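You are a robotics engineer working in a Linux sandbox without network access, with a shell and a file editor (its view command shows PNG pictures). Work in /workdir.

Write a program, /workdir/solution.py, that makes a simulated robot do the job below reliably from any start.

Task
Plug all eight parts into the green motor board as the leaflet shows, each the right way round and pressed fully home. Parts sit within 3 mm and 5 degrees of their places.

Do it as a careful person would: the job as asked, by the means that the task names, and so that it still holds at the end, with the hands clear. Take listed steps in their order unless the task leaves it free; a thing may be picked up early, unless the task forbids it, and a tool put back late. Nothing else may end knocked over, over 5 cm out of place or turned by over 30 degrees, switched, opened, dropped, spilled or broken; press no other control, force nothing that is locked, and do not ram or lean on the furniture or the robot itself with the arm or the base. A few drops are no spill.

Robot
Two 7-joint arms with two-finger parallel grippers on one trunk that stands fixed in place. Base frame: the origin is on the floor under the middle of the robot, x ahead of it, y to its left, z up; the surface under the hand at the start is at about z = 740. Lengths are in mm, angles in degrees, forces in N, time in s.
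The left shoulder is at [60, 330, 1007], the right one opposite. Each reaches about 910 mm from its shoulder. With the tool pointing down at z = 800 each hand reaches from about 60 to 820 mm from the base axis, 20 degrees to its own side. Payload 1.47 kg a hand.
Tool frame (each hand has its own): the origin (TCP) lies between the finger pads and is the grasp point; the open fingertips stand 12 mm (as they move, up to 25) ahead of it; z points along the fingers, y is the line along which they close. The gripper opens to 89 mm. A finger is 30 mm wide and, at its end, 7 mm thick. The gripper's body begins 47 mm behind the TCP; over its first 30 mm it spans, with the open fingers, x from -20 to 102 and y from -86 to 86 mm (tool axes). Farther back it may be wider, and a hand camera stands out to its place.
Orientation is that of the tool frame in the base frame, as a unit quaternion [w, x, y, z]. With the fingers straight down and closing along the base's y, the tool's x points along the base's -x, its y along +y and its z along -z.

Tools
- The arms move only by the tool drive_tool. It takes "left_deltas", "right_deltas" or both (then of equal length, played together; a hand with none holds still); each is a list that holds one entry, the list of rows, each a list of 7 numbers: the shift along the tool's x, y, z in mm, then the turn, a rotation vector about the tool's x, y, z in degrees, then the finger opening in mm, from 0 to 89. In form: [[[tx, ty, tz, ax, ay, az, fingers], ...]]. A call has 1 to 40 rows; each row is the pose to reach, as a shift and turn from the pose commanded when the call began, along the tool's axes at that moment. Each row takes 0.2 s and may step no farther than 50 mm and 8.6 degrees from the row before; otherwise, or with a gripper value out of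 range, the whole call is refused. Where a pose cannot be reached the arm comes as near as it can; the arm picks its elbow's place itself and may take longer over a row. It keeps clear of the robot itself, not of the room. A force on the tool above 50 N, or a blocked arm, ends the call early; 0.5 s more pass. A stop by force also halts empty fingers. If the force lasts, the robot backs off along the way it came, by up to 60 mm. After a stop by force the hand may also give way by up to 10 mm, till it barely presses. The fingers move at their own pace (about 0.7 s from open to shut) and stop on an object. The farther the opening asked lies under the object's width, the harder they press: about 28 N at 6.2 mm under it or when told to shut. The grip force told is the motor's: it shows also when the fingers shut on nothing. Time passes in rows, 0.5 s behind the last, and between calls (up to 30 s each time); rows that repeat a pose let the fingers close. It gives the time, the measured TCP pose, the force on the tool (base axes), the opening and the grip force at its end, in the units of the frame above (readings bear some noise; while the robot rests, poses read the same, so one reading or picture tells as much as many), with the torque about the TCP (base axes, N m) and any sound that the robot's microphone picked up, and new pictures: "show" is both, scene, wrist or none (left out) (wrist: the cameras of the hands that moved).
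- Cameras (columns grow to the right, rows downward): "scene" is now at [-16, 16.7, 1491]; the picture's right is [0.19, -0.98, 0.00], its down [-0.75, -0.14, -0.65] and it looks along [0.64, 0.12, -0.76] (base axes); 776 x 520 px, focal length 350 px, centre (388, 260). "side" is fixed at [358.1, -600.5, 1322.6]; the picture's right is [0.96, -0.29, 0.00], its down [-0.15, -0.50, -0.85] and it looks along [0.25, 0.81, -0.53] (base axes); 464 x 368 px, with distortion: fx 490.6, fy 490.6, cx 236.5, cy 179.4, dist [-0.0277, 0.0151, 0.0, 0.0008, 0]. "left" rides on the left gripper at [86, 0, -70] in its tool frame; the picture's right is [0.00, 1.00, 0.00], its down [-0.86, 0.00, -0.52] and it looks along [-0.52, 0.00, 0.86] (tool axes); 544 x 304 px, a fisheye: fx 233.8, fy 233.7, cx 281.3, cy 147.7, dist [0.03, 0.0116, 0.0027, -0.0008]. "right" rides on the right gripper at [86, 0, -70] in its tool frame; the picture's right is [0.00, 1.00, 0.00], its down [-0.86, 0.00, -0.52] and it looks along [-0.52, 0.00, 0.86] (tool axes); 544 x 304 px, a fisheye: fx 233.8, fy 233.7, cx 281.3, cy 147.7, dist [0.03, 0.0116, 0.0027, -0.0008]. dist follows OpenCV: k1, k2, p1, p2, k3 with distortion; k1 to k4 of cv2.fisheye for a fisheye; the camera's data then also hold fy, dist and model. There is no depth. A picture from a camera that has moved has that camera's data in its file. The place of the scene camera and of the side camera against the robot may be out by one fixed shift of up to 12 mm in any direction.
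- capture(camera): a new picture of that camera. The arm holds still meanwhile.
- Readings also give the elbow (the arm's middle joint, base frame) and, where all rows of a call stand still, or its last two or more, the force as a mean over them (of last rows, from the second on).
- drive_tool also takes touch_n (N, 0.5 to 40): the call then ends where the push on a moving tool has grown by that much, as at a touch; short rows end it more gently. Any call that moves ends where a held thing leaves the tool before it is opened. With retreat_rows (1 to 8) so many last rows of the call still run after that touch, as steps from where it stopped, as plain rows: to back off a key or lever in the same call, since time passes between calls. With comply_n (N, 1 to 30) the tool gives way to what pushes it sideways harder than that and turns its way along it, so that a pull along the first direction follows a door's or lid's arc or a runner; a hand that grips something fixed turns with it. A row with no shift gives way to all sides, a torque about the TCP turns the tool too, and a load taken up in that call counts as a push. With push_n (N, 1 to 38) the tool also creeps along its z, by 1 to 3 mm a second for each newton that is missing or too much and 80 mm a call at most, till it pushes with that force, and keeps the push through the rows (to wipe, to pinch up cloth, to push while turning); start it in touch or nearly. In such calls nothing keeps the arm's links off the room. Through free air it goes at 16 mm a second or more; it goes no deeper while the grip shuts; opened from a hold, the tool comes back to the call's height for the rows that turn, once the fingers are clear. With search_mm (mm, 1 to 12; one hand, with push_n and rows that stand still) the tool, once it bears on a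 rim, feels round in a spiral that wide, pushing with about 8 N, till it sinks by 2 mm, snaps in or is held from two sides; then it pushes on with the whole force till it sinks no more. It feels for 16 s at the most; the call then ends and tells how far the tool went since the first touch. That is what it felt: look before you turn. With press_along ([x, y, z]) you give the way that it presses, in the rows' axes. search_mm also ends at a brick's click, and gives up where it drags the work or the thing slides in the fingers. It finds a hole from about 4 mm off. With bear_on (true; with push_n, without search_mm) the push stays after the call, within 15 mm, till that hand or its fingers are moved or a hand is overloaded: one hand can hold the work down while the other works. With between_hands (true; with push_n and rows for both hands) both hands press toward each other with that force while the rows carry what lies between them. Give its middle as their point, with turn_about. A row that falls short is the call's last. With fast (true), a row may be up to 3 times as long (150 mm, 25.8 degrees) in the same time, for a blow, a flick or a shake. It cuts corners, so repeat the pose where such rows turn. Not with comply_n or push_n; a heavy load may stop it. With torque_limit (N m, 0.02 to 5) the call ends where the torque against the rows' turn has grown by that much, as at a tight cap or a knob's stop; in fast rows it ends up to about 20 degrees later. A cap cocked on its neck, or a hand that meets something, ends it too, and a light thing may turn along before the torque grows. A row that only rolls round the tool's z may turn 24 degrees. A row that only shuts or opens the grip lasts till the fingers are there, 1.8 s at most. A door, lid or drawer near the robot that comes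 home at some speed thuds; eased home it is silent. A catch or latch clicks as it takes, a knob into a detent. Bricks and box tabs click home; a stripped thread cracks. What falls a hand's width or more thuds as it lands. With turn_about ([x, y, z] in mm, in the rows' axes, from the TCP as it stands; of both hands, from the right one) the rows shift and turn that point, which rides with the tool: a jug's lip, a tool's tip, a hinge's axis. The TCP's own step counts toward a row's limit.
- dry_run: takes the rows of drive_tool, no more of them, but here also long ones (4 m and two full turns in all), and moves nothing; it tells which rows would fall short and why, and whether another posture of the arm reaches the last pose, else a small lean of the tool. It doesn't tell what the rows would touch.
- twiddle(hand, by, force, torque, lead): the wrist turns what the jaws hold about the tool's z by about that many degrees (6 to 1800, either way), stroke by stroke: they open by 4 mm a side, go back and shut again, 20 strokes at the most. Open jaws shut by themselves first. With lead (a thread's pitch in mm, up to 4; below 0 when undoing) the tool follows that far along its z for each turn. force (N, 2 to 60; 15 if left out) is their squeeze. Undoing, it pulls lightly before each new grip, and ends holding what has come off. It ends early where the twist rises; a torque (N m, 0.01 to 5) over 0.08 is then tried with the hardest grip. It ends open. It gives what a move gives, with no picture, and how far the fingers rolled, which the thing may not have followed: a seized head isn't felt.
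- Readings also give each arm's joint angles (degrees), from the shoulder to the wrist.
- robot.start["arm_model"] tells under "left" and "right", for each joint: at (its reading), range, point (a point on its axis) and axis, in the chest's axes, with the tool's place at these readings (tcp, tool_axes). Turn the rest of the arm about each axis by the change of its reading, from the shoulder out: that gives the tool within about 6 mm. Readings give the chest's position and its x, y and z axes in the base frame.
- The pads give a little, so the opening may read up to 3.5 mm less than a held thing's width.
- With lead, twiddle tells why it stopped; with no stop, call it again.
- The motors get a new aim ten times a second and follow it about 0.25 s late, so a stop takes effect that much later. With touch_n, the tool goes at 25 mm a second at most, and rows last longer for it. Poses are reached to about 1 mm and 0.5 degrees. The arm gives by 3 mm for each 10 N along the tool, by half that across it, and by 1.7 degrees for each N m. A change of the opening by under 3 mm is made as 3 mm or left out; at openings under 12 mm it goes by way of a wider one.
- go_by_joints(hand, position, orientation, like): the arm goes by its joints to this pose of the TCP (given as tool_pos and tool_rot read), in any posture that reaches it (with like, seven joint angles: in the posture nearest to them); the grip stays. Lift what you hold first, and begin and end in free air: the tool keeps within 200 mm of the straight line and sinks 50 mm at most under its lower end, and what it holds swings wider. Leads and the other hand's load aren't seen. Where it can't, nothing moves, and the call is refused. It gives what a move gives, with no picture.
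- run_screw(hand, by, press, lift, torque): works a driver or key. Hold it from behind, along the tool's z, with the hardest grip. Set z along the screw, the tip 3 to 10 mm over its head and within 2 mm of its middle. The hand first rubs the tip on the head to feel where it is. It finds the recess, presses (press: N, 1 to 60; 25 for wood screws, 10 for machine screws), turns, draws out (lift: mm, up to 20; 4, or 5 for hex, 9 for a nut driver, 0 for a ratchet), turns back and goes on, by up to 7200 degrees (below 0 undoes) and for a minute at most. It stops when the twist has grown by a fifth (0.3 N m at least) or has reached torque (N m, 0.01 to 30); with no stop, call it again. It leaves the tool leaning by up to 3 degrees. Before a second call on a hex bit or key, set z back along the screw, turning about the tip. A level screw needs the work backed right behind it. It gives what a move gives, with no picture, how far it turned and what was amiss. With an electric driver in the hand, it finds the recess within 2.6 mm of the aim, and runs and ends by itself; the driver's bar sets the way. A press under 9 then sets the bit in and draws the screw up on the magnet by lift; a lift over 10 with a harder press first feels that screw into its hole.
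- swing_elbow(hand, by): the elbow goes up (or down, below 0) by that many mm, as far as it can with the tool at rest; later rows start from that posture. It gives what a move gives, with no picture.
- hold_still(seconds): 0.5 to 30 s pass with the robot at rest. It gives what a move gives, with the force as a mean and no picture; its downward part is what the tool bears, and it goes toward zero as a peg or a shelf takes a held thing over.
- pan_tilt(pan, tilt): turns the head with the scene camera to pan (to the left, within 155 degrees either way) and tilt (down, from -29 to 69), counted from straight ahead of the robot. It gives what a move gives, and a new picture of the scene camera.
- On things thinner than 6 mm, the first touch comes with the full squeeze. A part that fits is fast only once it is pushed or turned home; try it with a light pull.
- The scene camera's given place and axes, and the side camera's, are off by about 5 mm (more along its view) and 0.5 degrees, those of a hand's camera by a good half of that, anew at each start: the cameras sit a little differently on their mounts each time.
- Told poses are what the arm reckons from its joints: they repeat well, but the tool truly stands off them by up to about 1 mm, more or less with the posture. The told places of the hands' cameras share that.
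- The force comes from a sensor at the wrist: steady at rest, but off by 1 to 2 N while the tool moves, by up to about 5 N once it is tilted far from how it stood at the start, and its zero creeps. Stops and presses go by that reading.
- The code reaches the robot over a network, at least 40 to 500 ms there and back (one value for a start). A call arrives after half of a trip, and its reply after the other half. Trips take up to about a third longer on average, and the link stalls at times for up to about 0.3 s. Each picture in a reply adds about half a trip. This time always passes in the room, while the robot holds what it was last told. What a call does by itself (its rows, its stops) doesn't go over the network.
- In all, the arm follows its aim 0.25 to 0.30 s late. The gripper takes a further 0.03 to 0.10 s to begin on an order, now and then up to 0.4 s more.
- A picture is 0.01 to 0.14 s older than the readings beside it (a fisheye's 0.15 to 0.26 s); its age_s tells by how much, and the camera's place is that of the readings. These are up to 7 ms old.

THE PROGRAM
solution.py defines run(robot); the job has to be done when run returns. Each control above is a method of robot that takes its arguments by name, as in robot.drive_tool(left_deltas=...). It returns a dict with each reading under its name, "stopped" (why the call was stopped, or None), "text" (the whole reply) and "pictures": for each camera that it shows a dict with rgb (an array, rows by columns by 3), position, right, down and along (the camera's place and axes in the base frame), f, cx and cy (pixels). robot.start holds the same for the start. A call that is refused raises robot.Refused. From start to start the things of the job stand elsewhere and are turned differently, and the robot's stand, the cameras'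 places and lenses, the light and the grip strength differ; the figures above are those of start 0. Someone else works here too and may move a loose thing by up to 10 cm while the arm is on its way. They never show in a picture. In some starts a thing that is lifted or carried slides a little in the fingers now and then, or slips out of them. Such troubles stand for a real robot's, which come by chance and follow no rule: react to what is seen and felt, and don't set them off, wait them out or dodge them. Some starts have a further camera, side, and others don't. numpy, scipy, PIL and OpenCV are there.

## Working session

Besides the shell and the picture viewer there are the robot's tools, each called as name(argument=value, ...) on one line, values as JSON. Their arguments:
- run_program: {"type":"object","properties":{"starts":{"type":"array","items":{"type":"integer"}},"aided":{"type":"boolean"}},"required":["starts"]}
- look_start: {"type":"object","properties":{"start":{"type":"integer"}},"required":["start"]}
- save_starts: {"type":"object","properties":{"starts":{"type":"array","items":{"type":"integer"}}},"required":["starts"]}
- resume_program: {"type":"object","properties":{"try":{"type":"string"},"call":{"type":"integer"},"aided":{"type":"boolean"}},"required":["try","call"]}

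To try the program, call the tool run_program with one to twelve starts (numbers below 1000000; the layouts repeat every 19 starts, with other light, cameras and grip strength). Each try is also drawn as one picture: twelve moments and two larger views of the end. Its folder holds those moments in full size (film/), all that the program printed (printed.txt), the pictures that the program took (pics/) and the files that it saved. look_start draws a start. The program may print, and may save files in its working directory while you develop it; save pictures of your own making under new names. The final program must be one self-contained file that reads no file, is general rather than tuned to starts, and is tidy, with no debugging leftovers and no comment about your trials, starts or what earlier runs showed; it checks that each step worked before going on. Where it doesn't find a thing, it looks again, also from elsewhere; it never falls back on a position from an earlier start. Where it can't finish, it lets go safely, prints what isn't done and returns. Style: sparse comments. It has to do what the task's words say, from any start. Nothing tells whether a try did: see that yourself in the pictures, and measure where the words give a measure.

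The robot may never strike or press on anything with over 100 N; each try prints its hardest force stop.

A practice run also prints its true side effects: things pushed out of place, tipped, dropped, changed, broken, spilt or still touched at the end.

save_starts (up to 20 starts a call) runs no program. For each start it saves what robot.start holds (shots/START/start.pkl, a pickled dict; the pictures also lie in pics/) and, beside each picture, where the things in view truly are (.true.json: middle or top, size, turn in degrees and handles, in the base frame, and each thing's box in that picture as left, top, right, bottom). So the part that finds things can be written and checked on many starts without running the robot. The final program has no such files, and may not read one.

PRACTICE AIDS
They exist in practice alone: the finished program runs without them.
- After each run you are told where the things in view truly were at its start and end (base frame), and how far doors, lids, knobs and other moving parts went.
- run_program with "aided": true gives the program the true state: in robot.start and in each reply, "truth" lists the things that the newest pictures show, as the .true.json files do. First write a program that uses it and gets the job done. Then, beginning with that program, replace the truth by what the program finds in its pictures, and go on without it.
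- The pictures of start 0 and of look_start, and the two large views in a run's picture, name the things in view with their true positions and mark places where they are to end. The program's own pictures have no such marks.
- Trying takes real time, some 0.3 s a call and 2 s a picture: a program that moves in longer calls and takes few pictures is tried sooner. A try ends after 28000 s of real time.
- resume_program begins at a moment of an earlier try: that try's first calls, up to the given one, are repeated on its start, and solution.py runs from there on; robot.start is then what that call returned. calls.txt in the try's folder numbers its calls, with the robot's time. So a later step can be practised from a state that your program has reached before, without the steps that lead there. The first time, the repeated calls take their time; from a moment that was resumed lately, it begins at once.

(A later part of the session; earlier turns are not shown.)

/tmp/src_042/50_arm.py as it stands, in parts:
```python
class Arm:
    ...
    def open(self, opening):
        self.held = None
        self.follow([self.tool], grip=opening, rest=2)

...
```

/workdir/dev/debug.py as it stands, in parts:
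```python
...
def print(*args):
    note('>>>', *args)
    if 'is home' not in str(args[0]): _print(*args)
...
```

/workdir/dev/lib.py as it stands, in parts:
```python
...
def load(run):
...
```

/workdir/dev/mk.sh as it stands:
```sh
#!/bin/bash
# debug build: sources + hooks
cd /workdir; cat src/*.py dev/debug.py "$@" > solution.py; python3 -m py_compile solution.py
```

```bash
cd /workdir && cat src/60_job.py; cat dev/x_knob.py dev/x_last.py dev/x_base.py
```

```text
# ---------------------------------------------------------------- the job

LOOKOUTS = [np.array([x, y, TABLE + 15]) for x, y in (
    (540, 190), (560, -70), (440, 60), (620, 60), (600, 330), (420, 330), (420, -180), (680, -130), (240, 0))]
Plan = collections.namedtuple('Plan', 'merit arm grip tool then')


class Job:
    def __init__(self, robot):
        self.robot, self.scene = robot, Scene()
        self.board = self.scene.board
        self.arms = [Arm(robot, side, self.scene) for side in ('left', 'right')]
        self.troubles = Trouble, robot.Refused, ValueError, cv2.error
        self.tried, self.snatches = collections.defaultdict(float), []
        self.examined, self.searched, self.proud = None, [], np.inf

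    def other(self, arm):
        return self.arms[arm is self.arms[0]]

    def nearest(self, point):
        return min(self.arms, key=lambda arm: arm.distance(point))

    def use(self, arm):
        self.other(arm).park()
        return arm

    # ------------------------------------------------------------ looking

    def calibrate(self, arm):
        for x, y in ((390, 200), (350, 120), (370, 60)):
            spot = aim((x, arm.sign * y, TABLE + 65), 0)
            arm.jump(raised(spot, 90))
            views = []
            for opening in (89, 35):
                arm.move(spot, grip=opening, rest=4)
                views.append(arm.look())
            arm.move(raised(spot, 90), grip=89)
            if calibrate(arm.camera, views) > .85:
                return arm.jump(arm.home)
        raise Trouble(f'the {arm.side} camera could not be calibrated')

    def overviews(self, near=None):
        for point in LOOKOUTS if near is None else sorted(LOOKOUTS, key=lambda p: norm(p - near)):
            arm = self.use(self.nearest(point))
            yield from filter(None, [arm.watch(point, 80 * arm.sign, 20, 300)])

    def survey(self):
        views = []
        for view in self.overviews():
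            views.append(view)
            if len(views) > 1 and all([g.pose is not None or g.find(*views[-2:]) for g in self.scene.grounds]):
                return self.scene.find_leaflet(views)
        raise Trouble('the board or the tray was not found')

    def track(self, ground, arm, views, others):
        """Keeps up with the board or the tray; tells whether these views still fit it."""
        if ground.follow(views, others) is not False:
            return True
        print(f'Looking for the {ground.NAME} again.')
        above = filter(None, (arm.watch(ground.pose[:3, 3], azimuth, 20, 300) for azimuth in (80, -80, 0)))
        if not ground.find(*views, others=others) and not any(map(ground.find, above)):
            if arm.held or not any(map(ground.find, self.overviews(ground.pose[:3, 3]))):
                raise Trouble(f'the {ground.NAME} was not found')
        return False

    def close_views(self, arm, point):
        for _ in range(3):
            views = self.use(arm).views(point)
            if not views or all(self.track(g, arm, views, [t.solid for t in self.scene.loose])
                                for g in self.scene.grounds if norm(g.pose[:3, 3] - point) < 170):
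                break
        return views

    def examine(self, arm, point, kind):
        views = self.close_views(arm, point)
        if len(views) < 2:
            return None
        self.scene.update(views, point, kind)
        thing = self.scene.closest(kind, point, 70)
        if thing and norm((thing.middle - point)[:2]) < 25:
            self.examined = arm, thing
        note('examine', arm.side, kind.name, thing and (thing.middle, angle(thing.pose[:3, 2], Z), thing.trust))
        return thing

    def hints(self, kind):
        """Places to look for a part, the likeliest first."""
        scene = self.scene
        last, scene.hint = scene.hint, None
        if last is not None:
            yield np.r_[last[:2], scene.level(last) + 10]
        for view in self.overviews(scene.tray.pose[:3, 3] if last is None else last):
            for ground in scene.grounds:
                if norm((ground.pose - view.tool)[:2, 3]) < 150:
                    ground.find(view)
            scene.forget(kind, np.zeros(3), np.inf)
            fresh = (p for p in scene.sightings(view, kind) if all(norm(p - q) > 25 for q in self.searched))
            for point in itertools.islice(fresh, 3):
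                self.searched.append(point)
                yield point

    def locate(self, socket):
        """The known loose parts for a socket; if there are none, it looks for them."""
        kind, inserter = socket.kind, self.nearest(apply(self.board.pose, socket.pose[:3, 3]))
        if self.scene.hint is None and self.scene.parts(kind):
            return self.scene.parts(kind)
        for point in self.hints(kind):
            arm = min(self.arms, key=lambda a: (a.crosses(point, 1.6), max(abs(a.distance(point) - 510), 180),
                                                a is not inserter))
            thing = self.examine(arm, point, kind)
            if thing:
                self.searched = []
                return [thing] if self.board.covers(thing.middle) else self.scene.parts(kind)
        self.searched = []
        raise Trouble(f'no {kind.name} was found')

    def see_hold(self, arm, view, fresh=False):
        """Where the picture shows the held part, in the tool's frame; None if it is not as it was gripped.

        One picture doesn't tell depth: a fresh hold is corrected across the ray, a later one along the fingers.
        """
        def fitted(degrees, spread):
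            return fit_part(held.kind, [view], view.tool @ held.pose, spread, margin=-.3, spans=(7, 5, 3, 2, 1.5),
                            axes=(view.tool @ turn(Y, degrees))[:3, :3])

        held = arm.held
        slant = -angle(held.middle - arm.camera.mount[:3, 3], Z)
        fit = fitted(slant, (1, .4, .02, .02, .02, .02)) if fresh else fitted(90, (3, .4, .02, .02, .02, .02))
        free = fitted(slant, (4, .4, .02, 3, 8, .1))
        note('hold', fit.moved[:2], fit.support, fit.count, 'free', free.moved, free.support, arm.opening)
        if fit.support < max(.3, .62 * free.support) or norm(fit.moved[:3]) > (2.5 if fresh else 6.5):
            return None
        if fresh or abs(fit.moved[0]) > 1.5:
            held.pose = inv(view.tool) @ fit.pose
        return inv(view.tool) @ fit.pose

    def check_hold(self, arm, view, fresh=False):
        held = self.see_hold(arm, view, fresh)
        if held is None:
            raise Trouble(f'the {arm.held.kind.name} has shifted in the fingers')
        return held

    # ------------------------------------------------------------ planning

    def seats(self, arm, socket, but=None, among=True, spare=1.):
        """Each grip's merit for putting the part into the socket, and the tool's pose when it is home."""
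        G, home = grips(socket.kind), self.board.pose @ socket.pose
        merit, tools = G.options(arm, raised(home, 2), self.scene.relief(home[:3, 3], but),
                                 among & np.isfinite(G.seating), spare)
        inward = (self.board.pose - home)[:3, 3] / 75
        return merit + G.seating + .1 * (tools[:, :3, 0] @ inward - norm(inward)), shift(z=-2) @ tools

    def choose(self, things, socket, arms):
        for plans in (self.plans, self.rough_plans):
            ways = [(t, p) for t in things for p in plans(t, socket, arms)
                    if p.merit > -np.inf and p.arm.enters(p.tool, .5)]
            if ways:
                return max(ways, key=lambda c: c[1].merit + .15 * (self.examined == (c[1].arm, c[0])))
        self.scene.forget(socket.kind, things[0].middle)
        raise Trouble(f'there is no grip for the {socket.kind.name}')

    def plans(self, thing, socket, arms):
        """Take it and put it in; pass it to the other hand; or set it down at a handier place."""
        G, relief, plans = grips(thing.kind), self.scene.around(thing), []
        seats = {arm: self.seats(arm, socket, thing)[0] for arm in self.arms}
        upright = thing.pose[2, 2] > .7 and thing.kind is not FUSE
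        prospect = max((s + G.merit).max() for s in seats.values()) if upright else .7
        for arm in arms:
            merit, tools = G.options(arm, thing.pose, relief)
            merit += G.merit - self.tried[arm]
            i = np.argmax(merit + seats[arm])
            plans.append(Plan(merit[i] + seats[arm][i], arm, i, tools[i],
                              functools.partial(self.insert, arm, socket, i)))
            i = np.argmax(merit)
            plans.append(Plan(min(merit[i], prospect) - .9, arm, i, tools[i],
                              functools.partial(self.set_down, arm, socket)))
            if thing.pose[2, 2] < .7:
                plans += self.plan_pass(arm, socket, merit, tools, seats[self.other(arm)])
        note('plans', [(round(p.merit, 2), p.arm.side, p.then.func.__name__) for p in plans])
        return plans

    def rough_plans(self, thing, socket, arms):
        """Get it out of an awkward place with any grip, and set it down in the open."""
        for arm in arms:
            merit, tool = rough_grip(arm, thing, self.scene.around(thing), self.snatches)
            yield Plan(merit, arm, None, tool, functools.partial(self.set_down, arm, socket))

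    def plan_pass(self, giver, socket, merit, tools, seats):
        G = grips(socket.kind)
        takes = np.where(G.upper, G.merit + np.maximum(seats, -np.inf if socket.kind is FUSE else -1.5), -np.inf)
        takes -= self.tried[self.other(giver)]
        pairs = itertools.product(G.leaders(np.where(G.lower, merit, -np.inf), 6), G.leaders(takes, 8))
        for give, take in sorted(pairs, key=lambda p: -merit[p[0]] - takes[p[1]]):
            if not G.clash(give, take):
                T = meeting(giver, self.other(giver), G.poses[give], G.poses[take], self.scene.bench())
                if T is not None:
                    then = functools.partial(self.pass_over, giver, socket, T, take, np.isfinite(seats[take]))
                    return [Plan(min(merit[give], takes[take]), giver, give, tools[give], then)]
        return []

    # ------------------------------------------------------------ handling

    def grasp(self, arm, kind, i, tool, deeper=0.):
        """From a little way off, closes on the part with grip i at that tool pose, or deeper as far as it goes."""
        G = grips(kind)
        arm.move(tool @ shift(z=-22), grip=G.width[i] + SLACK, pace=10)
        short = arm.feel(tool, pace=2.5)
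        if short and short > 2.5:
            arm.move(arm.tool @ shift(z=-25), pace=10)
            raise Trouble(f'the fingers met something at the {kind.name}')
        if short is None and (deeper or gap(arm.tool, tool)[0] > .6):
            arm.feel(raised(tool, -deeper), pace=.6)
        arm.follow([arm.tool], grip=0, rest=3)
        off = unstep(inv(arm.tool) @ tool)
        note('grasp', G.width[i], arm.opening, short, off)
        if not -2.5 < arm.opening - G.width[i] < 2:
            arm.open(max(arm.opening, G.width[i]) + SLACK)
            arm.move(arm.tool @ shift(z=-25), pace=10)
            raise Trouble(f'the {kind.name} was not gripped as meant')
        self.scene.snapped, self.proud = False, np.inf
        arm.held, arm.width = Thing(kind, step(off * (1, 0, 1, 0, 1, 0)) @ inv(G.poses[i])), arm.opening

    def pick(self, thing, plan):
        arm, kind = plan.arm, thing.kind
        self.tried[arm] += .25 * grips(kind).kin(plan.grip)
        arm.travel(plan.tool @ shift(z=-40), grips(kind).width[plan.grip] + SLACK + 24)
        view = arm.look()
        self.scene.loose.remove(thing)
        self.scene.hint = thing.middle
        fit = fit_part(kind, [view], thing.pose, (1.5, 1.5, .2, .2, .2, 2), self.scene.solids())
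        share = likeness(kind, self.scene.evidence([view]), fit.pose)[1]
        note('pick', fit.moved, fit.support, share)
        if share * (.5 + fit.support) < min(.2, thing.trust / 2) or norm(fit.moved[:3]) > 3:
            raise Trouble(f'the {kind.name} has been moved')
        flat = np.ptp(apply(thing.pose, kind.cloud)[:, 2]) < 9
        self.grasp(arm, kind, plan.grip, fit.pose @ inv(thing.pose) @ plan.tool, 3.5 * flat)
        self.check_hold(arm, arm.look(), True)

    def snatch(self, thing, plan):
        """Closes the fingers on a part that offers no proper grip."""
        arm, held = plan.arm, Thing(thing.kind, inv(plan.tool) @ thing.pose)
        self.snatches.append(plan.tool)
        self.scene.loose.remove(thing)
        self.scene.hint = thing.middle
        arm.travel(plan.tool @ shift(z=-40), np.ptp(apply(held.pose, held.kind.cloud)[:, 1]) + SLACK)
        arm.move(plan.tool @ shift(z=-22), pace=10)
        arm.feel(plan.tool, pace=2.5)
        arm.follow([arm.tool], grip=0, rest=6)
        note('snatch', arm.opening, gap(arm.tool, plan.tool))
        arm.held, arm.width = held, arm.opening

    def set_down(self, arm, socket):
        """Puts the held part on the bare table, turned to suit the hand that is to take it next."""
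        held, scene = arm.held, self.scene
        kind, ways = held.kind, []
        for rest, spin in itertools.product(kind.rests, kind.spins):
            tilt = angle((rest @ spin @ inv(held.pose))[:3, 2], -Z)
            ways.append((tilt - 30 * (rest[2, 2] > .99), rest @ spin))
        rest = min(ways, key=lambda w: w[0])[1]
        G, taker = grips(kind), self.nearest(apply(self.board.pose, socket.pose[:3, 3]))
        next_grip = G.poses[np.argmax(self.seats(taker, socket)[0] + G.merit)] if rest[2, 2] > .99 else None
        for spot in sorted(scene.free_spots(), key=lambda p: norm(p - arm.tool[:3, 3])):
            ways = []
            for yaw in range(0, 360, 15):
                T = pose(spot) @ turn(Z, yaw) @ rest
                tool = T @ inv(held.pose)
                twists = [abs(wrap(heading(tool[:, 0]) - arm.outward(spot)))]
                if next_grip is not None:
                    twists.append(abs(wrap(heading((T @ next_grip)[:, 0]) - taker.outward(spot))))
                ways.append((max(*twists, 100) + .1 * gap(tool, arm.tool)[1], T, tool))
            for _, T, tool in sorted(ways, key=lambda w: w[0]):
                if arm.reaches(raised(tool, 15)):
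                    self.use(arm).travel(raised(tool, 40))
                    arm.move(raised(tool, 14), pace=12)
                    arm.feel(raised(tool, -12))
                    arm.open(arm.width + SLACK + 8)
                    scene.hint = apply(T, kind.middle)
                    return arm.move(arm.tool @ shift(z=-35), pace=8)
        raise Trouble('there is no free place on the table')

    def pass_over(self, giver, socket, T, take, inserts):
        """Hands the part, held by its foot, to the other hand, which takes it by its head."""
        taker, kind = self.other(giver), socket.kind
        G, offer = grips(kind), T @ inv(giver.held.pose)
        self.tried[taker] += .25 * G.kin(take)
        giver.move(giver.lifted(giver.tool), pace=12)
        giver.travel(aim(self.scene.bench() + (-20, 100 * giver.sign, 90), heading(giver.tool[:, 0])))
        giver.travel(offer @ shift(z=-70))
        taker.travel(T @ G.poses[take] @ shift(z=-170), 60)
        giver.move(offer, pace=15)
        held = self.check_hold(giver, giver.look())
        views = []
        for offset in TAKER_VIEWS:
            taker.move(giver.tool @ held @ G.poses[take] @ offset)
            views.append(taker.look())
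        cover = fingers(giver.opening)
        fit = Fit(lambda v, T, span: edge_marks(kind.shape, v, T, span, [(cover, T @ inv(held))]), views,
                  giver.tool @ held, pose(apply(giver.tool @ held, kind.middle), giver.tool[:3, :3]),
                  (3, 3, 3, 1, 2, 1), (8, 6, 4, 3, 2, 1.5))
        note('pass', fit.moved, fit.support, fit.count)
        if fit.support < .4:
            raise Trouble(f'the {kind.name} was not seen in the other hand')
        self.grasp(taker, kind, take, fit.pose @ G.poses[take])
        giver.open(giver.width + SLACK + 8)
        giver.move(giver.tool @ shift(z=-70), pace=12)
        taker.move(taker.tool @ shift(z=-40), pace=12)
        giver.move(giver.tool @ shift(z=-50))
        giver.park()
        self.check_hold(taker, taker.look(), True)
        return self.insert(taker, socket, take) if inserts else self.set_down(taker, socket)

    def sight(self, arm):
        """Looks at the held part and the board; gives the part's pose in the tool's frame, None if the board moved."""
        view = arm.look()
        held = self.check_hold(arm, view)
        others = [(arm.held.kind.prisms, view.tool @ held)]
        return held if self.track(self.board, arm, [view], others) else None

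    def approach(self, arm, socket, i):
        """Brings the part over its socket; gives its home in the board's frame."""
        G = grips(socket.kind)
        for _ in range(3):
            merit, tools = self.seats(arm, socket, among=np.arange(len(G.merit)) == i, spare=.6)
            if merit[i] == -np.inf:
                break
            before = self.board.pose
            self.use(arm).travel(raised(tools[i], 35))
            if self.sight(arm) is not None and close(before, self.board.pose, 12, 4):
                return inv(before) @ tools[i] @ inv(G.poses[i])
        raise Trouble('the socket cannot be reached with this grip')

    def insert(self, arm, socket, i):
        kind, home = socket.kind, self.approach(arm, socket, i)
        held, across = arm.held.pose, turn(Z, heading((inv(self.board.pose) @ arm.tool)[:, 0]))[:2, :2]
        asides = [across @ a for a in ((0, 0), (1.2, 0), (-1.2, 0), (0, .9), (0, -.9))]

        def goal(high):
            return self.board.pose @ shift(*asides[0], kind.travel + high) @ home @ inv(held)

        def foot():
            return (inv(self.board.pose @ shift(z=kind.travel) @ home) @ arm.tool @ held)[:3, 3]

        arm.move(goal(10), pace=10)
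        gauged = False
        for _ in range(6):
            held = self.sight(arm)
            if held is None:
                break
            arm.move(goal(4), pace=4)
            for most in (.5, .7):
                if norm(foot()[:2] - asides[0]) > most:
                    arm.move(goal(4))
            arm.feel(goal(-3 - kind.lead), pace=.8)
            touch = foot()[2]
            note('touch', foot())
            if -1.2 - kind.lead < touch < 2.8:
                arm.bear(42 if grips(kind).backed[i] else kind.thrust, goal(-kind.travel - 2)[2, 3])
                note('seat', kind.name, self.scene.snapped, round(arm.force[2]))
                arm.unload()
                if self.scene.snapped:
                    return self.release(arm, socket)
                held = self.see_hold(arm, arm.look())
                note('foot', held is not None and foot())
                sunk = held is not None and foot()[2] < np.clip(touch, -1, .8) - 1.5
                askew = held is not None and norm(foot()[:2]) > (2 if sunk else 2.8)
                if sunk and not askew or not self.lift(arm, askew):
                    return self.release(arm, socket)
                asides.pop(0)
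                if held is None or askew or not asides:
                    break
            elif gauged:
                break
            else:
                # The touch tells what the picture can't: where the part lies along the camera's ray.
                ray, gauged = apply(held, kind.middle) - arm.camera.mount[:3, 3], True
                arm.held.pose = pose(ray / ray[2] * .6 * (touch - .6 + kind.lead * (touch < 0))) @ held
            arm.move(raised(arm.tool, max(1, 7 - foot()[2])), pace=4)
        raise Trouble(f'the {kind.name} does not go into its socket')

    def lift(self, arm, askew=False):
        """Lifts the held part a little, rocking it if it is caught askew; if it sticks fast, puts the hand back."""
        def free():
            return (arm.force - arm.tare)[2] > -3

        arm.follow([raised(arm.tool, 9)], pace=1.5, rest=1)
        note('lift', arm.force - arm.tare)
        pivot = pose(arm.held.pose[:3, 3])
        for axis in (Y, X):
            if askew and not free():
                arm.follow([arm.tool @ pivot @ turn(axis, a) @ inv(pivot) for a in (5, 5, -5, -5) * 2 + (0,)])
                note('rock', arm.force - arm.tare)
        if free():
            return True
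        arm.bear(5)
        return False

    def release(self, arm, socket):
        arm.unload()
        arm.open(arm.width + SLACK + 2)
        self.scene.hint = arm.tool[:3, 3].copy()
        arm.move(arm.tool @ shift(z=-25), pace=8)
        self.press(arm, socket)

    def press(self, arm, socket):
        """Feels how far a part stands proud in its socket, and presses it with the fingertips unless it is home."""
        kind, home = socket.kind, self.board.pose @ socket.pose
        crown = apply(home, kind.crown)
        relief = Relief([(self.board.fittings + socket.part, self.board.pose)], crown)
        ways = []
        for lean, azimuth, x in itertools.product((0, 6, 12, 18), range(0, 360, 15), (0, -8, 8)):
            if kind.straddle and (x or azimuth % 180):
                continue
            T = arm.leaning(crown, lean, heading(home[:, 0]) + azimuth)
            corner = np.sign(T[2, :2].round(2)) * (15, 3)
            T = T @ shift(corner[0] or x, corner[1], -tip_reach(kind.straddle))
            room = relief.room(raised(T, 3 + 2 * bool(kind.straddle))[None], kind.straddle)[0]
            cost = .05 * lean + 20 * abs(T[2, 0]) + .02 * abs(x) + .3 * abs(np.sin(np.radians(azimuth)))
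            ways.append((cost + .002 * gap(T, arm.tool)[1] - room, T))
        tool = next((T for cost, T in sorted(ways, key=lambda w: w[0])
                     if cost < np.inf and arm.reaches(T) and arm.reaches(raised(T, 30))), None)
        if tool is None:
            raise Trouble(f'the {kind.name} cannot be pressed')
        self.use(arm).travel(raised(tool, kind.travel + 8), kind.straddle)
        arm.move(raised(tool, kind.travel + 8), pace=10, rest=2)
        touched = arm.feel(raised(tool, -4), pace=1.5) is not None
        high = arm.tool[2, 3] - tool[2, 3]
        if touched and high < kind.travel + 3 and (high > 1.5 or not self.scene.snapped):
            arm.bear(30 if self.scene.snapped else 46, tool[2, 3] - 5)
        self.proud = arm.tool[2, 3] - tool[2, 3]
        note('press', kind.name, self.scene.snapped, touched and high, self.proud, round(arm.force[2]))
        arm.unload()
        arm.follow([arm.tool], grip=kind.straddle and kind.straddle + 5, rest=2)
        arm.move(raised(arm.tool, 25), pace=10)

    # ------------------------------------------------------------ the steps

    def fetch(self, socket):
        thing, plan = self.choose(self.locate(socket), socket, self.arms)
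        if self.examined != (plan.arm, thing):
            point = thing.middle
            thing = self.examine(plan.arm, point, socket.kind)
            if thing is None:
                self.scene.forget(socket.kind, point)
                raise Trouble(f'the {socket.kind.name} is no longer where it was')
            thing, plan = self.choose([thing], socket, [plan.arm])
        (self.snatch if plan.grip is None else self.pick)(thing, plan)
        if self.lift(plan.arm, angle(thing.pose[:3, 2], Z) > 6):
            plan.then()
        else:
            self.release(plan.arm, socket)

    def is_home(self, socket, arm):
        """Judges by sound, touch and sight; presses again a part that stands in the socket but isn't home."""
        for presses in (2, 1, 0):
            views = self.close_views(arm, apply(self.board.pose @ socket.pose, socket.kind.middle))
            off = self.scene.misfit(socket, views) if views else None
            seen = off is not None and norm(off[:2]) < 2.5 and norm(off[3:]) < 10
            if self.scene.snapped and (abs(self.proud) < 1.6 or seen and abs(off[2]) < 1.6):
                return True
            if not seen:
                return False
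            if abs(self.proud) < 1 and abs(off[2]) < 1.3 and norm(off[3:]) < 4:
                return True
            if presses:
                self.press(arm, socket)
        return False

    def put_away(self, arm, socket):
        """Sets the held part down on a free place, or else where it is."""
        arm.tare = arm.force
        try:
            (self.set_down if self.lift(arm) else self.release)(arm, socket)
        finally:
            if arm.held:
                arm.feel(raised(arm.tool, TABLE - arm.tool[2, 3]), pace=4)
                arm.open(arm.width + SLACK)
                self.scene.hint = arm.tool[:3, 3].copy()
                arm.move(arm.tool @ shift(z=-35), pace=8)

    def let_go(self, arm, socket):
        arm.unload()
        if arm.held and not self.other(arm).held:
            return self.put_away(arm, socket)
        arm.open(max(arm.opening, arm.width) + SLACK)
        arm.follow([arm.tool @ shift(z=-50)], pace=12)
        if self.other(arm).held:
            arm.follow([arm.tool @ shift(z=-70)])

    def safely(self, action, *args):
        try:
            action(*args)
        except self.troubles as trouble:
            print(f'While clearing the hands: {trouble}.')

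    def recover(self, socket):
        """Draws the hands apart, sets down what they still hold, and brings them upright."""
        for arm in sorted(self.arms, key=lambda a: a.held is not None):
            if not close(arm.tool, arm.home, 10):
                self.safely(self.let_go, arm, socket)
        for arm in self.arms:
            if angle(arm.tool[:3, 2], -Z) > 40 and not arm.held:
                self.safely(arm.park)

    def plug(self, socket):
        self.tried.clear()
        self.scene.snapped, self.proud = False, np.inf
        for _ in range(14):
            try:
                home = apply(self.board.pose, socket.pose[:3, 3])
                if self.scene.snapped or self.scene.hint is not None and norm((self.scene.hint - home)[:2]) < 25:
                    if self.is_home(socket, min(self.arms, key=lambda a: norm(a.tool[:3, 3] - home))):
                        self.board.fill(self.board.filled + [socket])
                        self.scene.hint = None
                        return True
                self.fetch(socket)
            except self.troubles as trouble:
                print(f'Trying again: {trouble}.')
                self.recover(socket)
        return False

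    def work(self):
        for arm in self.arms:
            self.calibrate(arm)
        self.survey()
        for number, socket in enumerate(SOCKETS, 1):
            if not self.plug(socket):
                raise Trouble(f'the {socket.kind.name} could not be plugged in')
            print(f'{number}: the {socket.kind.name} is home.')

    def finish(self):
        left = [s for s in SOCKETS if s not in self.board.filled]
        if any(arm.held for arm in self.arms):
            self.recover(left[0])
        for arm in self.arms:
            self.safely(arm.park)
        print(f'Not plugged in: {", ".join(s.kind.name for s in left)}.' if left else 'All eight parts are home.')


def run(robot):
    job = Job(robot)
    try:
        job.work()
    except job.troubles as trouble:
        print(f'Stopped: {trouble}.')
    job.finish()

_insert = Job.insert
_modes = [(55, 50), (55, 60), (45, 55), (50, 70), (55, 52)]
def _ins(self, arm, socket, i):
    if not _modes: return _insert(self, arm, socket, i)
    lean, high = _modes.pop(0)
    ways = [(spot, az) for spot, az in itertools.product(self.scene.free_spots(), range(0, 360, 20))
            if arm.reaches(aim(spot + (0, 0, high), az, lean), .7) and arm.reaches(aim(spot + (0, 0, high + 40), az, lean), .7)]
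    if not ways: return _ins(self, arm, socket, i)
    spot, az = ways[(7 * len(_modes)) % len(ways)]
    T = aim(spot + (0, 0, high), az, lean)
    _print('test:', lean, spot, az)
    arm.travel(T); arm.move(T, pace=10); arm.open(50); arm.move(raised(arm.tool, 60))
    self.scene.hint = spot; self.tried.clear()
Job.insert = _ins
def _work(self):
    job = restore(self.robot, '036_start107', 129)
    self.__dict__.update(job.__dict__)
    _print(self.plug(SOCKETS[7]))
Job.work = _work

def _work(self):
    s0 = pickle.load(open('/workdir/shots/0/start.pkl', 'rb'))
    self.scene.board.pose = shift(603, 148, TABLE + 17.6) @ turn(Z, -19); self.scene.tray.pose = shift(590, -77, 752)
    self.board.fill(SOCKETS); self.scene.leaflet = 800
    for s in SOCKETS[1:4]:
        self.scene.snapped = False
        self.press(self.arms[0], s)
        _print('driver', s.pose[0, 3], 'snap heard', self.scene.snapped, 'proud', round(self.proud, 2))
Job.work = _work
_init2 = Job.__init__
def _i(self, robot):
    s0 = pickle.load(open('/workdir/shots/0/start.pkl', 'rb'))
    for k in ('arm_model', 'chest position', 'chest axes'): robot.start.setdefault(k, s0[k])
    _init2(self, robot)
Job.__init__ = _i

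def restore(robot, run, n):
    d = pickle.load(open(f'/workdir/runs/{run}/log.pkl', 'rb')); e = d['log'][n - 1]
    s0 = pickle.load(open('/workdir/shots/0/start.pkl', 'rb'))
    for k in ('arm_model', 'chest position', 'chest axes'): robot.start.setdefault(k, s0[k])
    job = Job(robot); sc = job.scene
    for a in job.arms: a.camera.correct(d['cams'][a.side][0]); a.camera.white = d['cams'][a.side][1]
    sc.board.pose, sc.tray.pose, sc.leaflet = e['board'], e['tray'], d['leaflet']; sc.board.fill([SOCKETS[i] for i in e['filled']])
    sc.loose = [Thing([k for k in KINDS if k.name == name][0], T) for name, T in e['loose']]
    return job
```

```bash
cd /workdir && sed -n 260,330p <(cat src/4*.py); cat src/55_grips.py; ls runs/045_start155/pics | tail -60 | grep png | tr '\n' ' '
```

```text
            J = np.c_[np.cross(axes, T[:3, 3] - points) * np.pi / 720, axes].T * ease
            d = ease * (J.T @ np.linalg.solve(J @ J.T + .003 * np.eye(6), error))
            q += d * min(1, 25 / np.abs(d).max())
        return False


def to_station(T):
    """Position, swing away from straight down (a rotation vector's x and y), and spin."""
    swing = unit(np.cross(-Z, T[:3, 2])) * angle(-Z, T[:3, 2])
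    return np.r_[T[:3, 3], swing[:2], heading((step([0, 0, 0, *-swing]) @ T)[:, 0])]


def from_station(s):
    return step([*s[:5], 0]) @ aim((0, 0, 0), s[5])


# ---------------------------------------------------------------- choosing grips

SLACK = 6.


class Grips:
    """The ways to hold a kind, as tool poses in its frame; those of a family are turned alike.

    backed: the fingertips bear on a ledge; seating: the merit for putting the part in;
    lower, upper: fit for giving it to the other hand, and for taking it.
    """

    def __init__(self, kind):
        self.kind, self.families, rows = kind, [], []
        for (handle, axis, merit), side, roll in itertools.product(kind.handles, (1, -1), range(0, 360, 10)):
            ahead = turn(axis, roll)[:3, :3] @ (-Z if axis[2] == 0 else X)
            frame = pose((handle.lo + handle.hi) / 2, np.c_[np.cross(side * axis, ahead), side * axis, ahead])
            family = list(self.family(handle, frame, merit))
            if family:
                self.families.append(np.arange(len(family)) + len(rows))
                rows += family
        self.poses, self.width, self.merit, self.backed, off_centre, low, high = map(np.array, zip(*rows))
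        lean = np.degrees(np.arccos(np.clip(-self.poses[:, 2, 2], -1, 1)))
        self.seating = np.where((lean < 25) & (off_centre < 5.5),
                                .3 * self.backed - .035 * lean - .03 * off_centre, -np.inf)
        self.lower = (lean > 85) & (high < kind.split - 1)
        self.upper = (lean < 25) & (low > kind.split + 1)

    def family(self, handle, frame, merit):
        kind, back = self.kind, inv(frame)
        face, body, middle = apply(back, cloud([handle], 1)), apply(back, kind.cloud), apply(back, kind.middle)
        width = np.ptp(face[:, 1])
        face = face[face[:, 1] > width / 2 - .01][:, ::2]
        wider = body[np.abs(body[:, 1]) > width / 2 + .7][:, ::2]
        for x, z in itertools.product(np.arange(-21, 22, 1.5), face[:, 1].min() + np.arange(2, 13, 1)):
            pad = face[(np.abs(face[:, 0] - x) < 14.3) & (face[:, 1] < z - .9)]
            if len(pad) < 6 or ((np.abs(wider[:, 0] - x) < 16.5) & (wider[:, 1] < z + 1.3)).any():
                continue
            centre = pad.mean(0)
            overhang = np.clip(abs(centre[0] - x) - 11, 0, None)
            score = (min(norm(pad.std(0)) / 4.6, 1) + np.interp(z - pad[:, 1].min(), (0, 7, 11), (0, 1, 1.05)) + merit
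                     - .1 * overhang - .015 * (abs(x - middle[0]) + norm(centre - middle[::2])))
            tips = apply(frame, [(x - 15, 0, z), (x + 15, 0, z)])[:, 2]
            under = wider[(np.abs(wider[:, 0] - x) < 13) & (wider[:, 1] < z + 2.4)]
            yield (frame @ shift(x, 0, z - tip_reach(width)), width, score, len(under) > 0,
                   norm(apply(frame, (centre[0], 0, centre[1]))[:2]), tips.min(), tips.max())

    def options(self, arm, T, relief, among=True, spare=1.):
        """For each grip of a part at T: its merit there (-inf if it can't be had), and the tool's pose."""
        merit, best = np.full(len(self.poses), -np.inf), np.zeros_like(self.poses)
        among = np.broadcast_to(among, merit.shape)
        for spin, rows in itertools.product(self.kind.spins, self.families):
            rows = rows[among[rows]]
            tools = T @ spin @ self.poses[rows]
            if not len(rows) or angle(tools[0, :3, 2], -Z) > 36:
                continue
            room = relief.room(tools, self.width[rows[0]] + SLACK)
            tool = tools[np.argmax(room + self.merit[rows])]
            if np.isfinite(room).any() and arm.enters(tool, spare):
                twist = abs(wrap(heading(tool[:, 0]) - arm.outward(tool[:3, 3])))
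                room -= .008 * angle(tool[:3, 2], -Z) + .004 * max(twist - 100, 0) + .0005 * twist
                room -= .002 * max(arm.distance(tool[:3, 3]) - 670, 0)
                better = room > merit[rows]
                merit[rows[better]], best[rows[better]] = room[better], tools[better]
        return merit, best

    def kin(self, i):
        """Which grips are of grip i's family."""
        return np.isin(np.arange(len(self.poses)), next(rows for rows in self.families if i in rows))

    def leaders(self, merit, count):
        """The best grip of each of the best families."""
        best = [rows[merit[rows].argmax()] for rows in self.families]
        return sorted((i for i in best if np.isfinite(merit[i])), key=lambda i: -merit[i])[:count]

    def clash(self, giver, taker):
        """Whether two hands with these grips would meet, also while the taker looks from either side."""
        back = inv(self.poses[giver]) @ self.poses[taker]
        digits = finger_cloud(round(self.width[taker] + SLACK))
        for offset in (np.eye(4), *TAKER_VIEWS):
            for points, margin in ((digits, 1), (HAND_CLOUD, 10)):
                points = apply(back @ offset, points)
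                if (any(p.outside(points).min() < margin for p in fingers(self.width[giver] + SLACK))
                        or any(p.outside(points).min() < 10 for p in HAND)):
                    return True
        return False


grips = functools.cache(Grips)
TAKER_VIEWS = shift(0, -40, -40), shift(0, 40, -40), shift(0, 0, -25)
ATTITUDES = np.array([from_station([0, 0, 0, *(tilt * turn(Z, way)[:2, 0]), spin])
                      for tilt in range(0, 91, 15) for way in range(0, 360, 20 if tilt else 360)
                      for spin in range(0, 360, 20)])


def rough_grip(arm, thing, relief, tried):
    """The merit and the tool's pose for closing on a part regardless of its faces."""
    points, best = apply(thing.pose, thing.kind.cloud), (-np.inf, None)
    for lean, azimuth in itertools.product((0, 15, 30, 40), range(0, 360, 15)):
        T = arm.leaning(thing.middle, lean, azimuth)
        x, y, z = apply(inv(T), points).T
        opening, tools, merits = np.ptp(y) + SLACK, [], []
        for aside, depth in itertools.product((0, -8, 8), range(-2, 11, 2)):
            tools.append(T @ shift(aside, (y.min() + y.max()) / 2, depth - tip_reach(opening)))
            between = (np.abs(x - aside) < 14) & (z < depth - 1)
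            merits.append(between.mean() + .1 * np.ptp(y[between]) if between.mean() > .2 else -np.inf)
        merits += relief.room(np.array(tools), opening) - .12 * opening - .3 * sum(close(T, t, 50, 25) for t in tried)
        if merits.max() > best[0] and arm.enters(tools[merits.argmax()], .6):
            best = merits.max(), tools[merits.argmax()]
    return best


def meeting(giver, taker, give, take, place):
    """A pose for a part in the air over place where two arms can have these grips on it, or None."""
    parts = ATTITUDES @ inv(take)
    strain = 0
    for arm, tools in ((giver, parts @ give), (taker, parts @ take)):
        strain += np.arccos(tools[:, :3, 2] @ unit(np.array([.45, -.5 * arm.sign, -.74]))) ** 2
        strain += .3 * np.clip(-tools[:, 2, 0], 0, 1) ** 2 - .1 * tools[:, 0, 0]
    for high, i in itertools.product((70, 100, 130, 160), np.argsort(strain)[:40]):
        T = pose(place + (0, 40 * giver.sign, high), parts[i, :3, :3])
        needed = [(giver, T @ give), (taker, T @ take), (giver, T @ give @ shift(z=-70)),
                  (taker, T @ take @ shift(z=-170)), *((taker, T @ take @ v) for v in TAKER_VIEWS[:2])]
        if all(arm.reaches(tool) for arm, tool in needed):
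            return T
    return None
471_right.png 473_right.png 475_right.png 477_right.png 480_right.png 482_right.png 484_right.png 486_right.png 491_right.png 498_right.png 501_left.png 503_left.png 505_left.png 516_left.png 518_left.png 520_left.png 545_left.png 547_left.png 549_left.png 570_left.png 572_left.png 574_left.png 576_left.png 581_left.png 585_left.png 588_left.png 601_left.png 631_left.png 633_left.png 635_left.png 
```

```bash
cd /workdir && dev/mk.sh && echo built
```

```text
built
```

run_program(starts=[155])

```text
start 155: the program ran to its end; ended at 1070 s after 530 calls; force stops 0; side effects: none; picture: runs/046_start155/film.png
truly, at the start (base frame, mm): motor board middle [637.0, 213.0, 759.0], turned -36.0 degrees; processor module middle [597.0, -37.0, 762.0], turned -90.0 degrees; motor driver middle [703.0, -25.0, 763.0], turned -90.0 degrees; motor driver middle [703.0, -80.0, 763.0], turned -90.0 degrees; motor driver middle [703.0, -135.0, 763.0], turned -90.0 degrees; relay middle [650.0, -25.0, 767.0], turned -90.0 degrees; fuse middle [650.0, -80.0, 762.0], turned -90.0 degrees; terminal plug middle [650.0, -135.0, 762.0], turned -90.0 degrees; speed knob middle [597.0, -122.0, 760.0], turned -90.0 degrees; module board middle [645.0, -80.0, 749.0], turned -90.0 degrees
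truly, at the end (base frame, mm): motor board middle [637.0, 213.0, 759.0], turned -36.0 degrees; processor module middle [586.0, 221.0, 770.0], turned -36.0 degrees; motor driver middle [639.0, 243.0, 771.0], turned -36.0 degrees; motor driver middle [606.0, 268.0, 771.0], turned -36.0 degrees; motor driver middle [673.0, 218.0, 771.0], turned -36.0 degrees; relay middle [657.0, 169.0, 775.0], turned -37.0 degrees; fuse middle [682.0, 150.0, 770.0], turned -36.0 degrees; terminal plug middle [705.0, 194.0, 771.0], turned -36.0 degrees; speed knob middle [628.0, 190.0, 775.0], turned -74.0 degrees
seat processor module False 26
seat processor module False 26
seat processor module False 25
seat speed knob False 15
All eight parts are home.
filled 8 calls 530 pics 107 cpu 158
```

```bash
cd /workdir && cat dev/ends.py; python3 - <<'E'
import json,glob
f=sorted(glob.glob('shots/0/**/*.true.json',recursive=True))
print(f)
for t in json.load(open(f[0])) if isinstance(json.load(open(f[0])),list) else [json.load(open(f[0]))]: print(t)
E
for n in 491_right 498_right 501_left 503_left 505_left 516_left 518_left 520_left; do echo $n; python3 -c "
import json;d=json.load(open('runs/045_start155/pics/$n.json'));print({k:d[k] for k in ('position','along') if k in d})"; done
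cat > solution.py <<'E'
def run(robot):
    s = robot.start
    for k in ('clock','left_tool_pos','left_tool_rot','left_joint angles','left_elbow','left_wrist_force','right_tool_pos','stopped'):
        print(k, s.get(k))
    print(s.get('text','')[:700])
E
```

```text
from lib import *
import re
# start: board x y yaw | cpu | 3 drivers | relay | fuse | plug | knob   (x y z yaw)
for line in open(sys.argv[1]):
    name,rest=line.split(':'); v=[np.array(p.split(),float) for p in rest.split('|')]
    B=shift(*v[0][:2])@turn(Z,v[0][2]); worst=wy=0; used=set(); dz=[]
    for kind,p,z in zip([s.kind for s in SOCKETS],v[1:],(770.4,771,771,771,775,770,771,775)):
        c=np.concatenate([q.corners for q in kind.prisms]); c=(c.min(0)+c.max(0))/2
        d,i=min((norm(apply(B@s.pose,c)[:2]-p[:2]),i) for i,s in enumerate(SOCKETS) if s.kind is kind); used.add(i)
        a=abs(wrap(p[3]-v[0][2])); a=(0,a,min(a,180-a))[kind.order]
        worst=max(worst,np.hypot(d,p[2]-z)); wy=max(wy,a); dz.append(p[2]-z)
    print(name,'sockets',len(used),'worst mm %.1f'%worst,'worst deg',wy,'dz max %.1f'%max(dz))
['shots/0/pics/000_left.true.json', 'shots/0/pics/000_right.true.json', 'shots/0/pics/000_scene.true.json', 'shots/0/pics/000_side.true.json']
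{'time_s': 0.0, 'things': [{'name': 'motor board', 'centre': [634.0, 141.0, 759.0], 'size': [190.0, 130.0, 37.0], 'yaw': -137.0, 'tilt': 0, 'foot_top_z': [740.0, 777.0], 'box': [236, 146, 335, 222]}, {'name': 'processor module', 'centre': [547.0, -37.0, 762.0], 'size': [49.0, 24.0, 21.0], 'yaw': -90.0, 'tilt': 0, 'foot_top_z': [752.0, 773.0], 'box': [189, 155, 212, 168]}, {'name': 'motor driver', 'centre': [653.0, -25.0, 763.0], 'size': [20.0, 30.0, 23.0], 'yaw': -90.0, 'tilt': 0, 'foot_top_z': [752.0, 775.0], 'box': [209, 195, 220, 207]}, {'name': 'motor driver', 'centre': [653.0, -80.0, 763.0], 'size': [20.0, 30.0, 23.0], 'yaw': -90.0, 'tilt': 0, 'foot_top_z': [752.0, 775.0], 'box': [188, 194, 198, 206]}, {'name': 'motor driver', 'centre': [653.0, -135.0, 763.0], 'size': [20.0, 30.0, 23.0], 'yaw': -90.0, 'tilt': 0, 'foot_top_z': [752.0, 775.0]}, {'name': 'relay', 'centre': [585.0, -45.0, 761.0], 'size': [22.0, 18.0, 30.0], 'yaw': 102.0, 'tilt': 90, 'foot_top_z': [752.0, 770.0], 'box': [193, 170, 209, 184]}, {'name': 'fuse', 'centre': [622.0, -31.0, 754.0], 'size': [6.0, 19.0, 20.0], 'yaw': 21.0, 'tilt': 86, 'foot_top_z': [751.0, 758.0], 'box': [205, 183, 216, 192]}, {'name': 'terminal plug', 'centre': [600.0, -135.0, 762.0], 'size': [15.0, 22.0, 21.0], 'yaw': -90.0, 'tilt': 0, 'foot_top_z': [752.0, 773.0], 'box': [160, 176, 170, 187]}, {'name': 'speed knob', 'centre': [547.0, -122.0, 760.0], 'size': [18.0, 18.0, 17.0], 'yaw': -90.0, 'tilt': 0, 'foot_top_z': [752.0, 769.0], 'box': [160, 156, 171, 167]}, {'name': 'module board', 'centre': [595.0, -80.0, 749.0], 'size': [170.0, 190.0, 18.0], 'yaw': -90.0, 'tilt': 0, 'foot_top_z': [740.0, 758.0], 'box': [145, 137, 231, 207]}]}
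491_right
{'position': [675.9, -340.9, 846.0], 'along': [-0.1706, 0.4982, -0.8501]}
498_right
{'position': [600.4, -131.0, 834.7], 'along': [-0.4958, 0.7815, -0.3788]}
501_left
{'position': [445.1, 5.5, 965.9], 'along': [0.5782, -0.0334, -0.8152]}
503_left
{'position': [393.7, -45.7, 930.8], 'along': [0.5775, -0.0263, -0.816]}
505_left
{'position': [429.6, -26.9, 941.1], 'along': [0.5786, -0.0335, -0.8149]}
516_left
{'position': [413.1, -12.3, 944.6], 'along': [0.6086, -0.0778, -0.7896]}
518_left
{'position': [757.4, 263.9, 909.8], 'along': [-0.3106, -0.4074, -0.8589]}
520_left
{'position': [757.2, 264.5, 887.0], 'along': [-0.3045, -0.4053, -0.862]}
```

resume_program(try="045_start155", call=496)

```text
start 155: the program ran to its end; ended at 1028 s after 0 calls; force stops 0; side effects: none; picture: runs/047_start155/film.png
truly, at the start (base frame, mm): motor board middle [637.0, 213.0, 759.0], turned -36.0 degrees; processor module middle [597.0, -37.0, 762.0], turned -90.0 degrees; motor driver middle [703.0, -25.0, 763.0], turned -90.0 degrees; motor driver middle [703.0, -80.0, 763.0], turned -90.0 degrees; motor driver middle [703.0, -135.0, 763.0], turned -90.0 degrees; relay middle [650.0, -25.0, 767.0], turned -90.0 degrees; fuse middle [650.0, -80.0, 762.0], turned -90.0 degrees; terminal plug middle [650.0, -135.0, 762.0], turned -90.0 degrees; speed knob middle [597.0, -122.0, 760.0], turned -90.0 degrees; module board middle [645.0, -80.0, 749.0], turned -90.0 degrees
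truly, at the end (base frame, mm): motor board middle [638.0, 213.0, 759.0], turned -36.0 degrees; processor module middle [586.0, 221.0, 770.0], turned -36.0 degrees; motor driver middle [673.0, 218.0, 771.0], turned -36.0 degrees; motor driver middle [639.0, 243.0, 771.0], turned -36.0 degrees; motor driver middle [606.0, 267.0, 771.0], turned -36.0 degrees; relay middle [657.0, 169.0, 775.0], turned -36.0 degrees; fuse middle [682.0, 150.0, 770.0], turned -37.0 degrees; terminal plug middle [706.0, 194.0, 771.0], turned -36.0 degrees; speed knob middle [597.0, -122.0, 760.0], turned -90.0 degrees; module board middle [645.0, -80.0, 749.0], turned -90.0 degrees; controller leaflet middle [917.0, 141.0, 873.0], turned -95.0 degrees
clock 1027.6
left_tool_pos [625.2, -26.2, 817.8]
left_tool_rot [0.001, 0.927, 0.376, -0.002]
left_joint angles [175.3, -83.7, -89.7, 65.4, -84.2, 92.8, 105.0]
left_elbow [354.9, 302.0, 1040.0]
left_wrist_force [0.3, -0.8, -0.4]
right_tool_pos [369.9, -469.6, 939.9]
stopped None
clock: 1027.6
left_tool_pos: [625.2, -26.2, 817.8]
left_tool_rot: [0.001, 0.927, 0.376, -0.002]
left_wrist_force: [0.3, -0.8, -0.4]
left_moment: [0.11, 0.07, 0.04]
left_gripper_width: 88.8
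left_grasp_force: 0.0
left_joint angles: [175.3, -83.7, -89.7, 65.4, -84.2, 92.8, 105.0]
left_elbow: [354.9, 302.0, 1040.0]
left hand out of reach, approached as far as the arm can: row 9 (row 9: joint 1 at its end (1 is at the shoulder); short by 26.0 mm and 2.0 degrees)
right_tool_pos: [369.9, -469.6, 939.9]
right_tool_rot: [-0.001, 1.0, 0.0, 0.002]
right_wrist_force: [0.6, -0.3, 0.2]
right_moment: [0.06, 0.08, 0.0]
right_gripper_width: 28.8
right_grasp_force: 0.0
right_joint angles: [-23.8, -23.8, -0.6,
```

```bash
cd /workdir && cp /tmp/solution_043.py solution.py; grep -l "held up" runs/*/printed.txt | xargs grep -c "held up"; ls v | head -80 | tr '\n' ' '; python3 - <<'E'
import cv2,numpy as np,glob
R='runs/045_start155/pics/'
fs=['545_left','547_left','549_left','570_left','572_left','574_left','631_left','633_left','635_left']
ims=[cv2.imread(R+f+'.png') for f in fs]
rows=[np.hstack([cv2.resize(i[70:230,190:370],None,fx=3,fy=3,interpolation=cv2.INTER_CUBIC) for i in ims[k:k+3]]) for k in (0,3,6)]
cv2.imwrite('v/knob_check.png',np.vstack(rows))
E
```

```text
runs/013_start0/printed.txt:10
runs/020_start1/printed.txt:1
runs/021_start9/printed.txt:2
runs/033_start87/printed.txt:1
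runs/039_start107/printed.txt:1
runs/040_start107/printed.txt:1
runs/041_start118/printed.txt:1
runs/045_start150/printed.txt:1
runs/045_start155/printed.txt:3
a.png b.png r1.txt r2.txt sc0.png sc1.png sc2.png 
```

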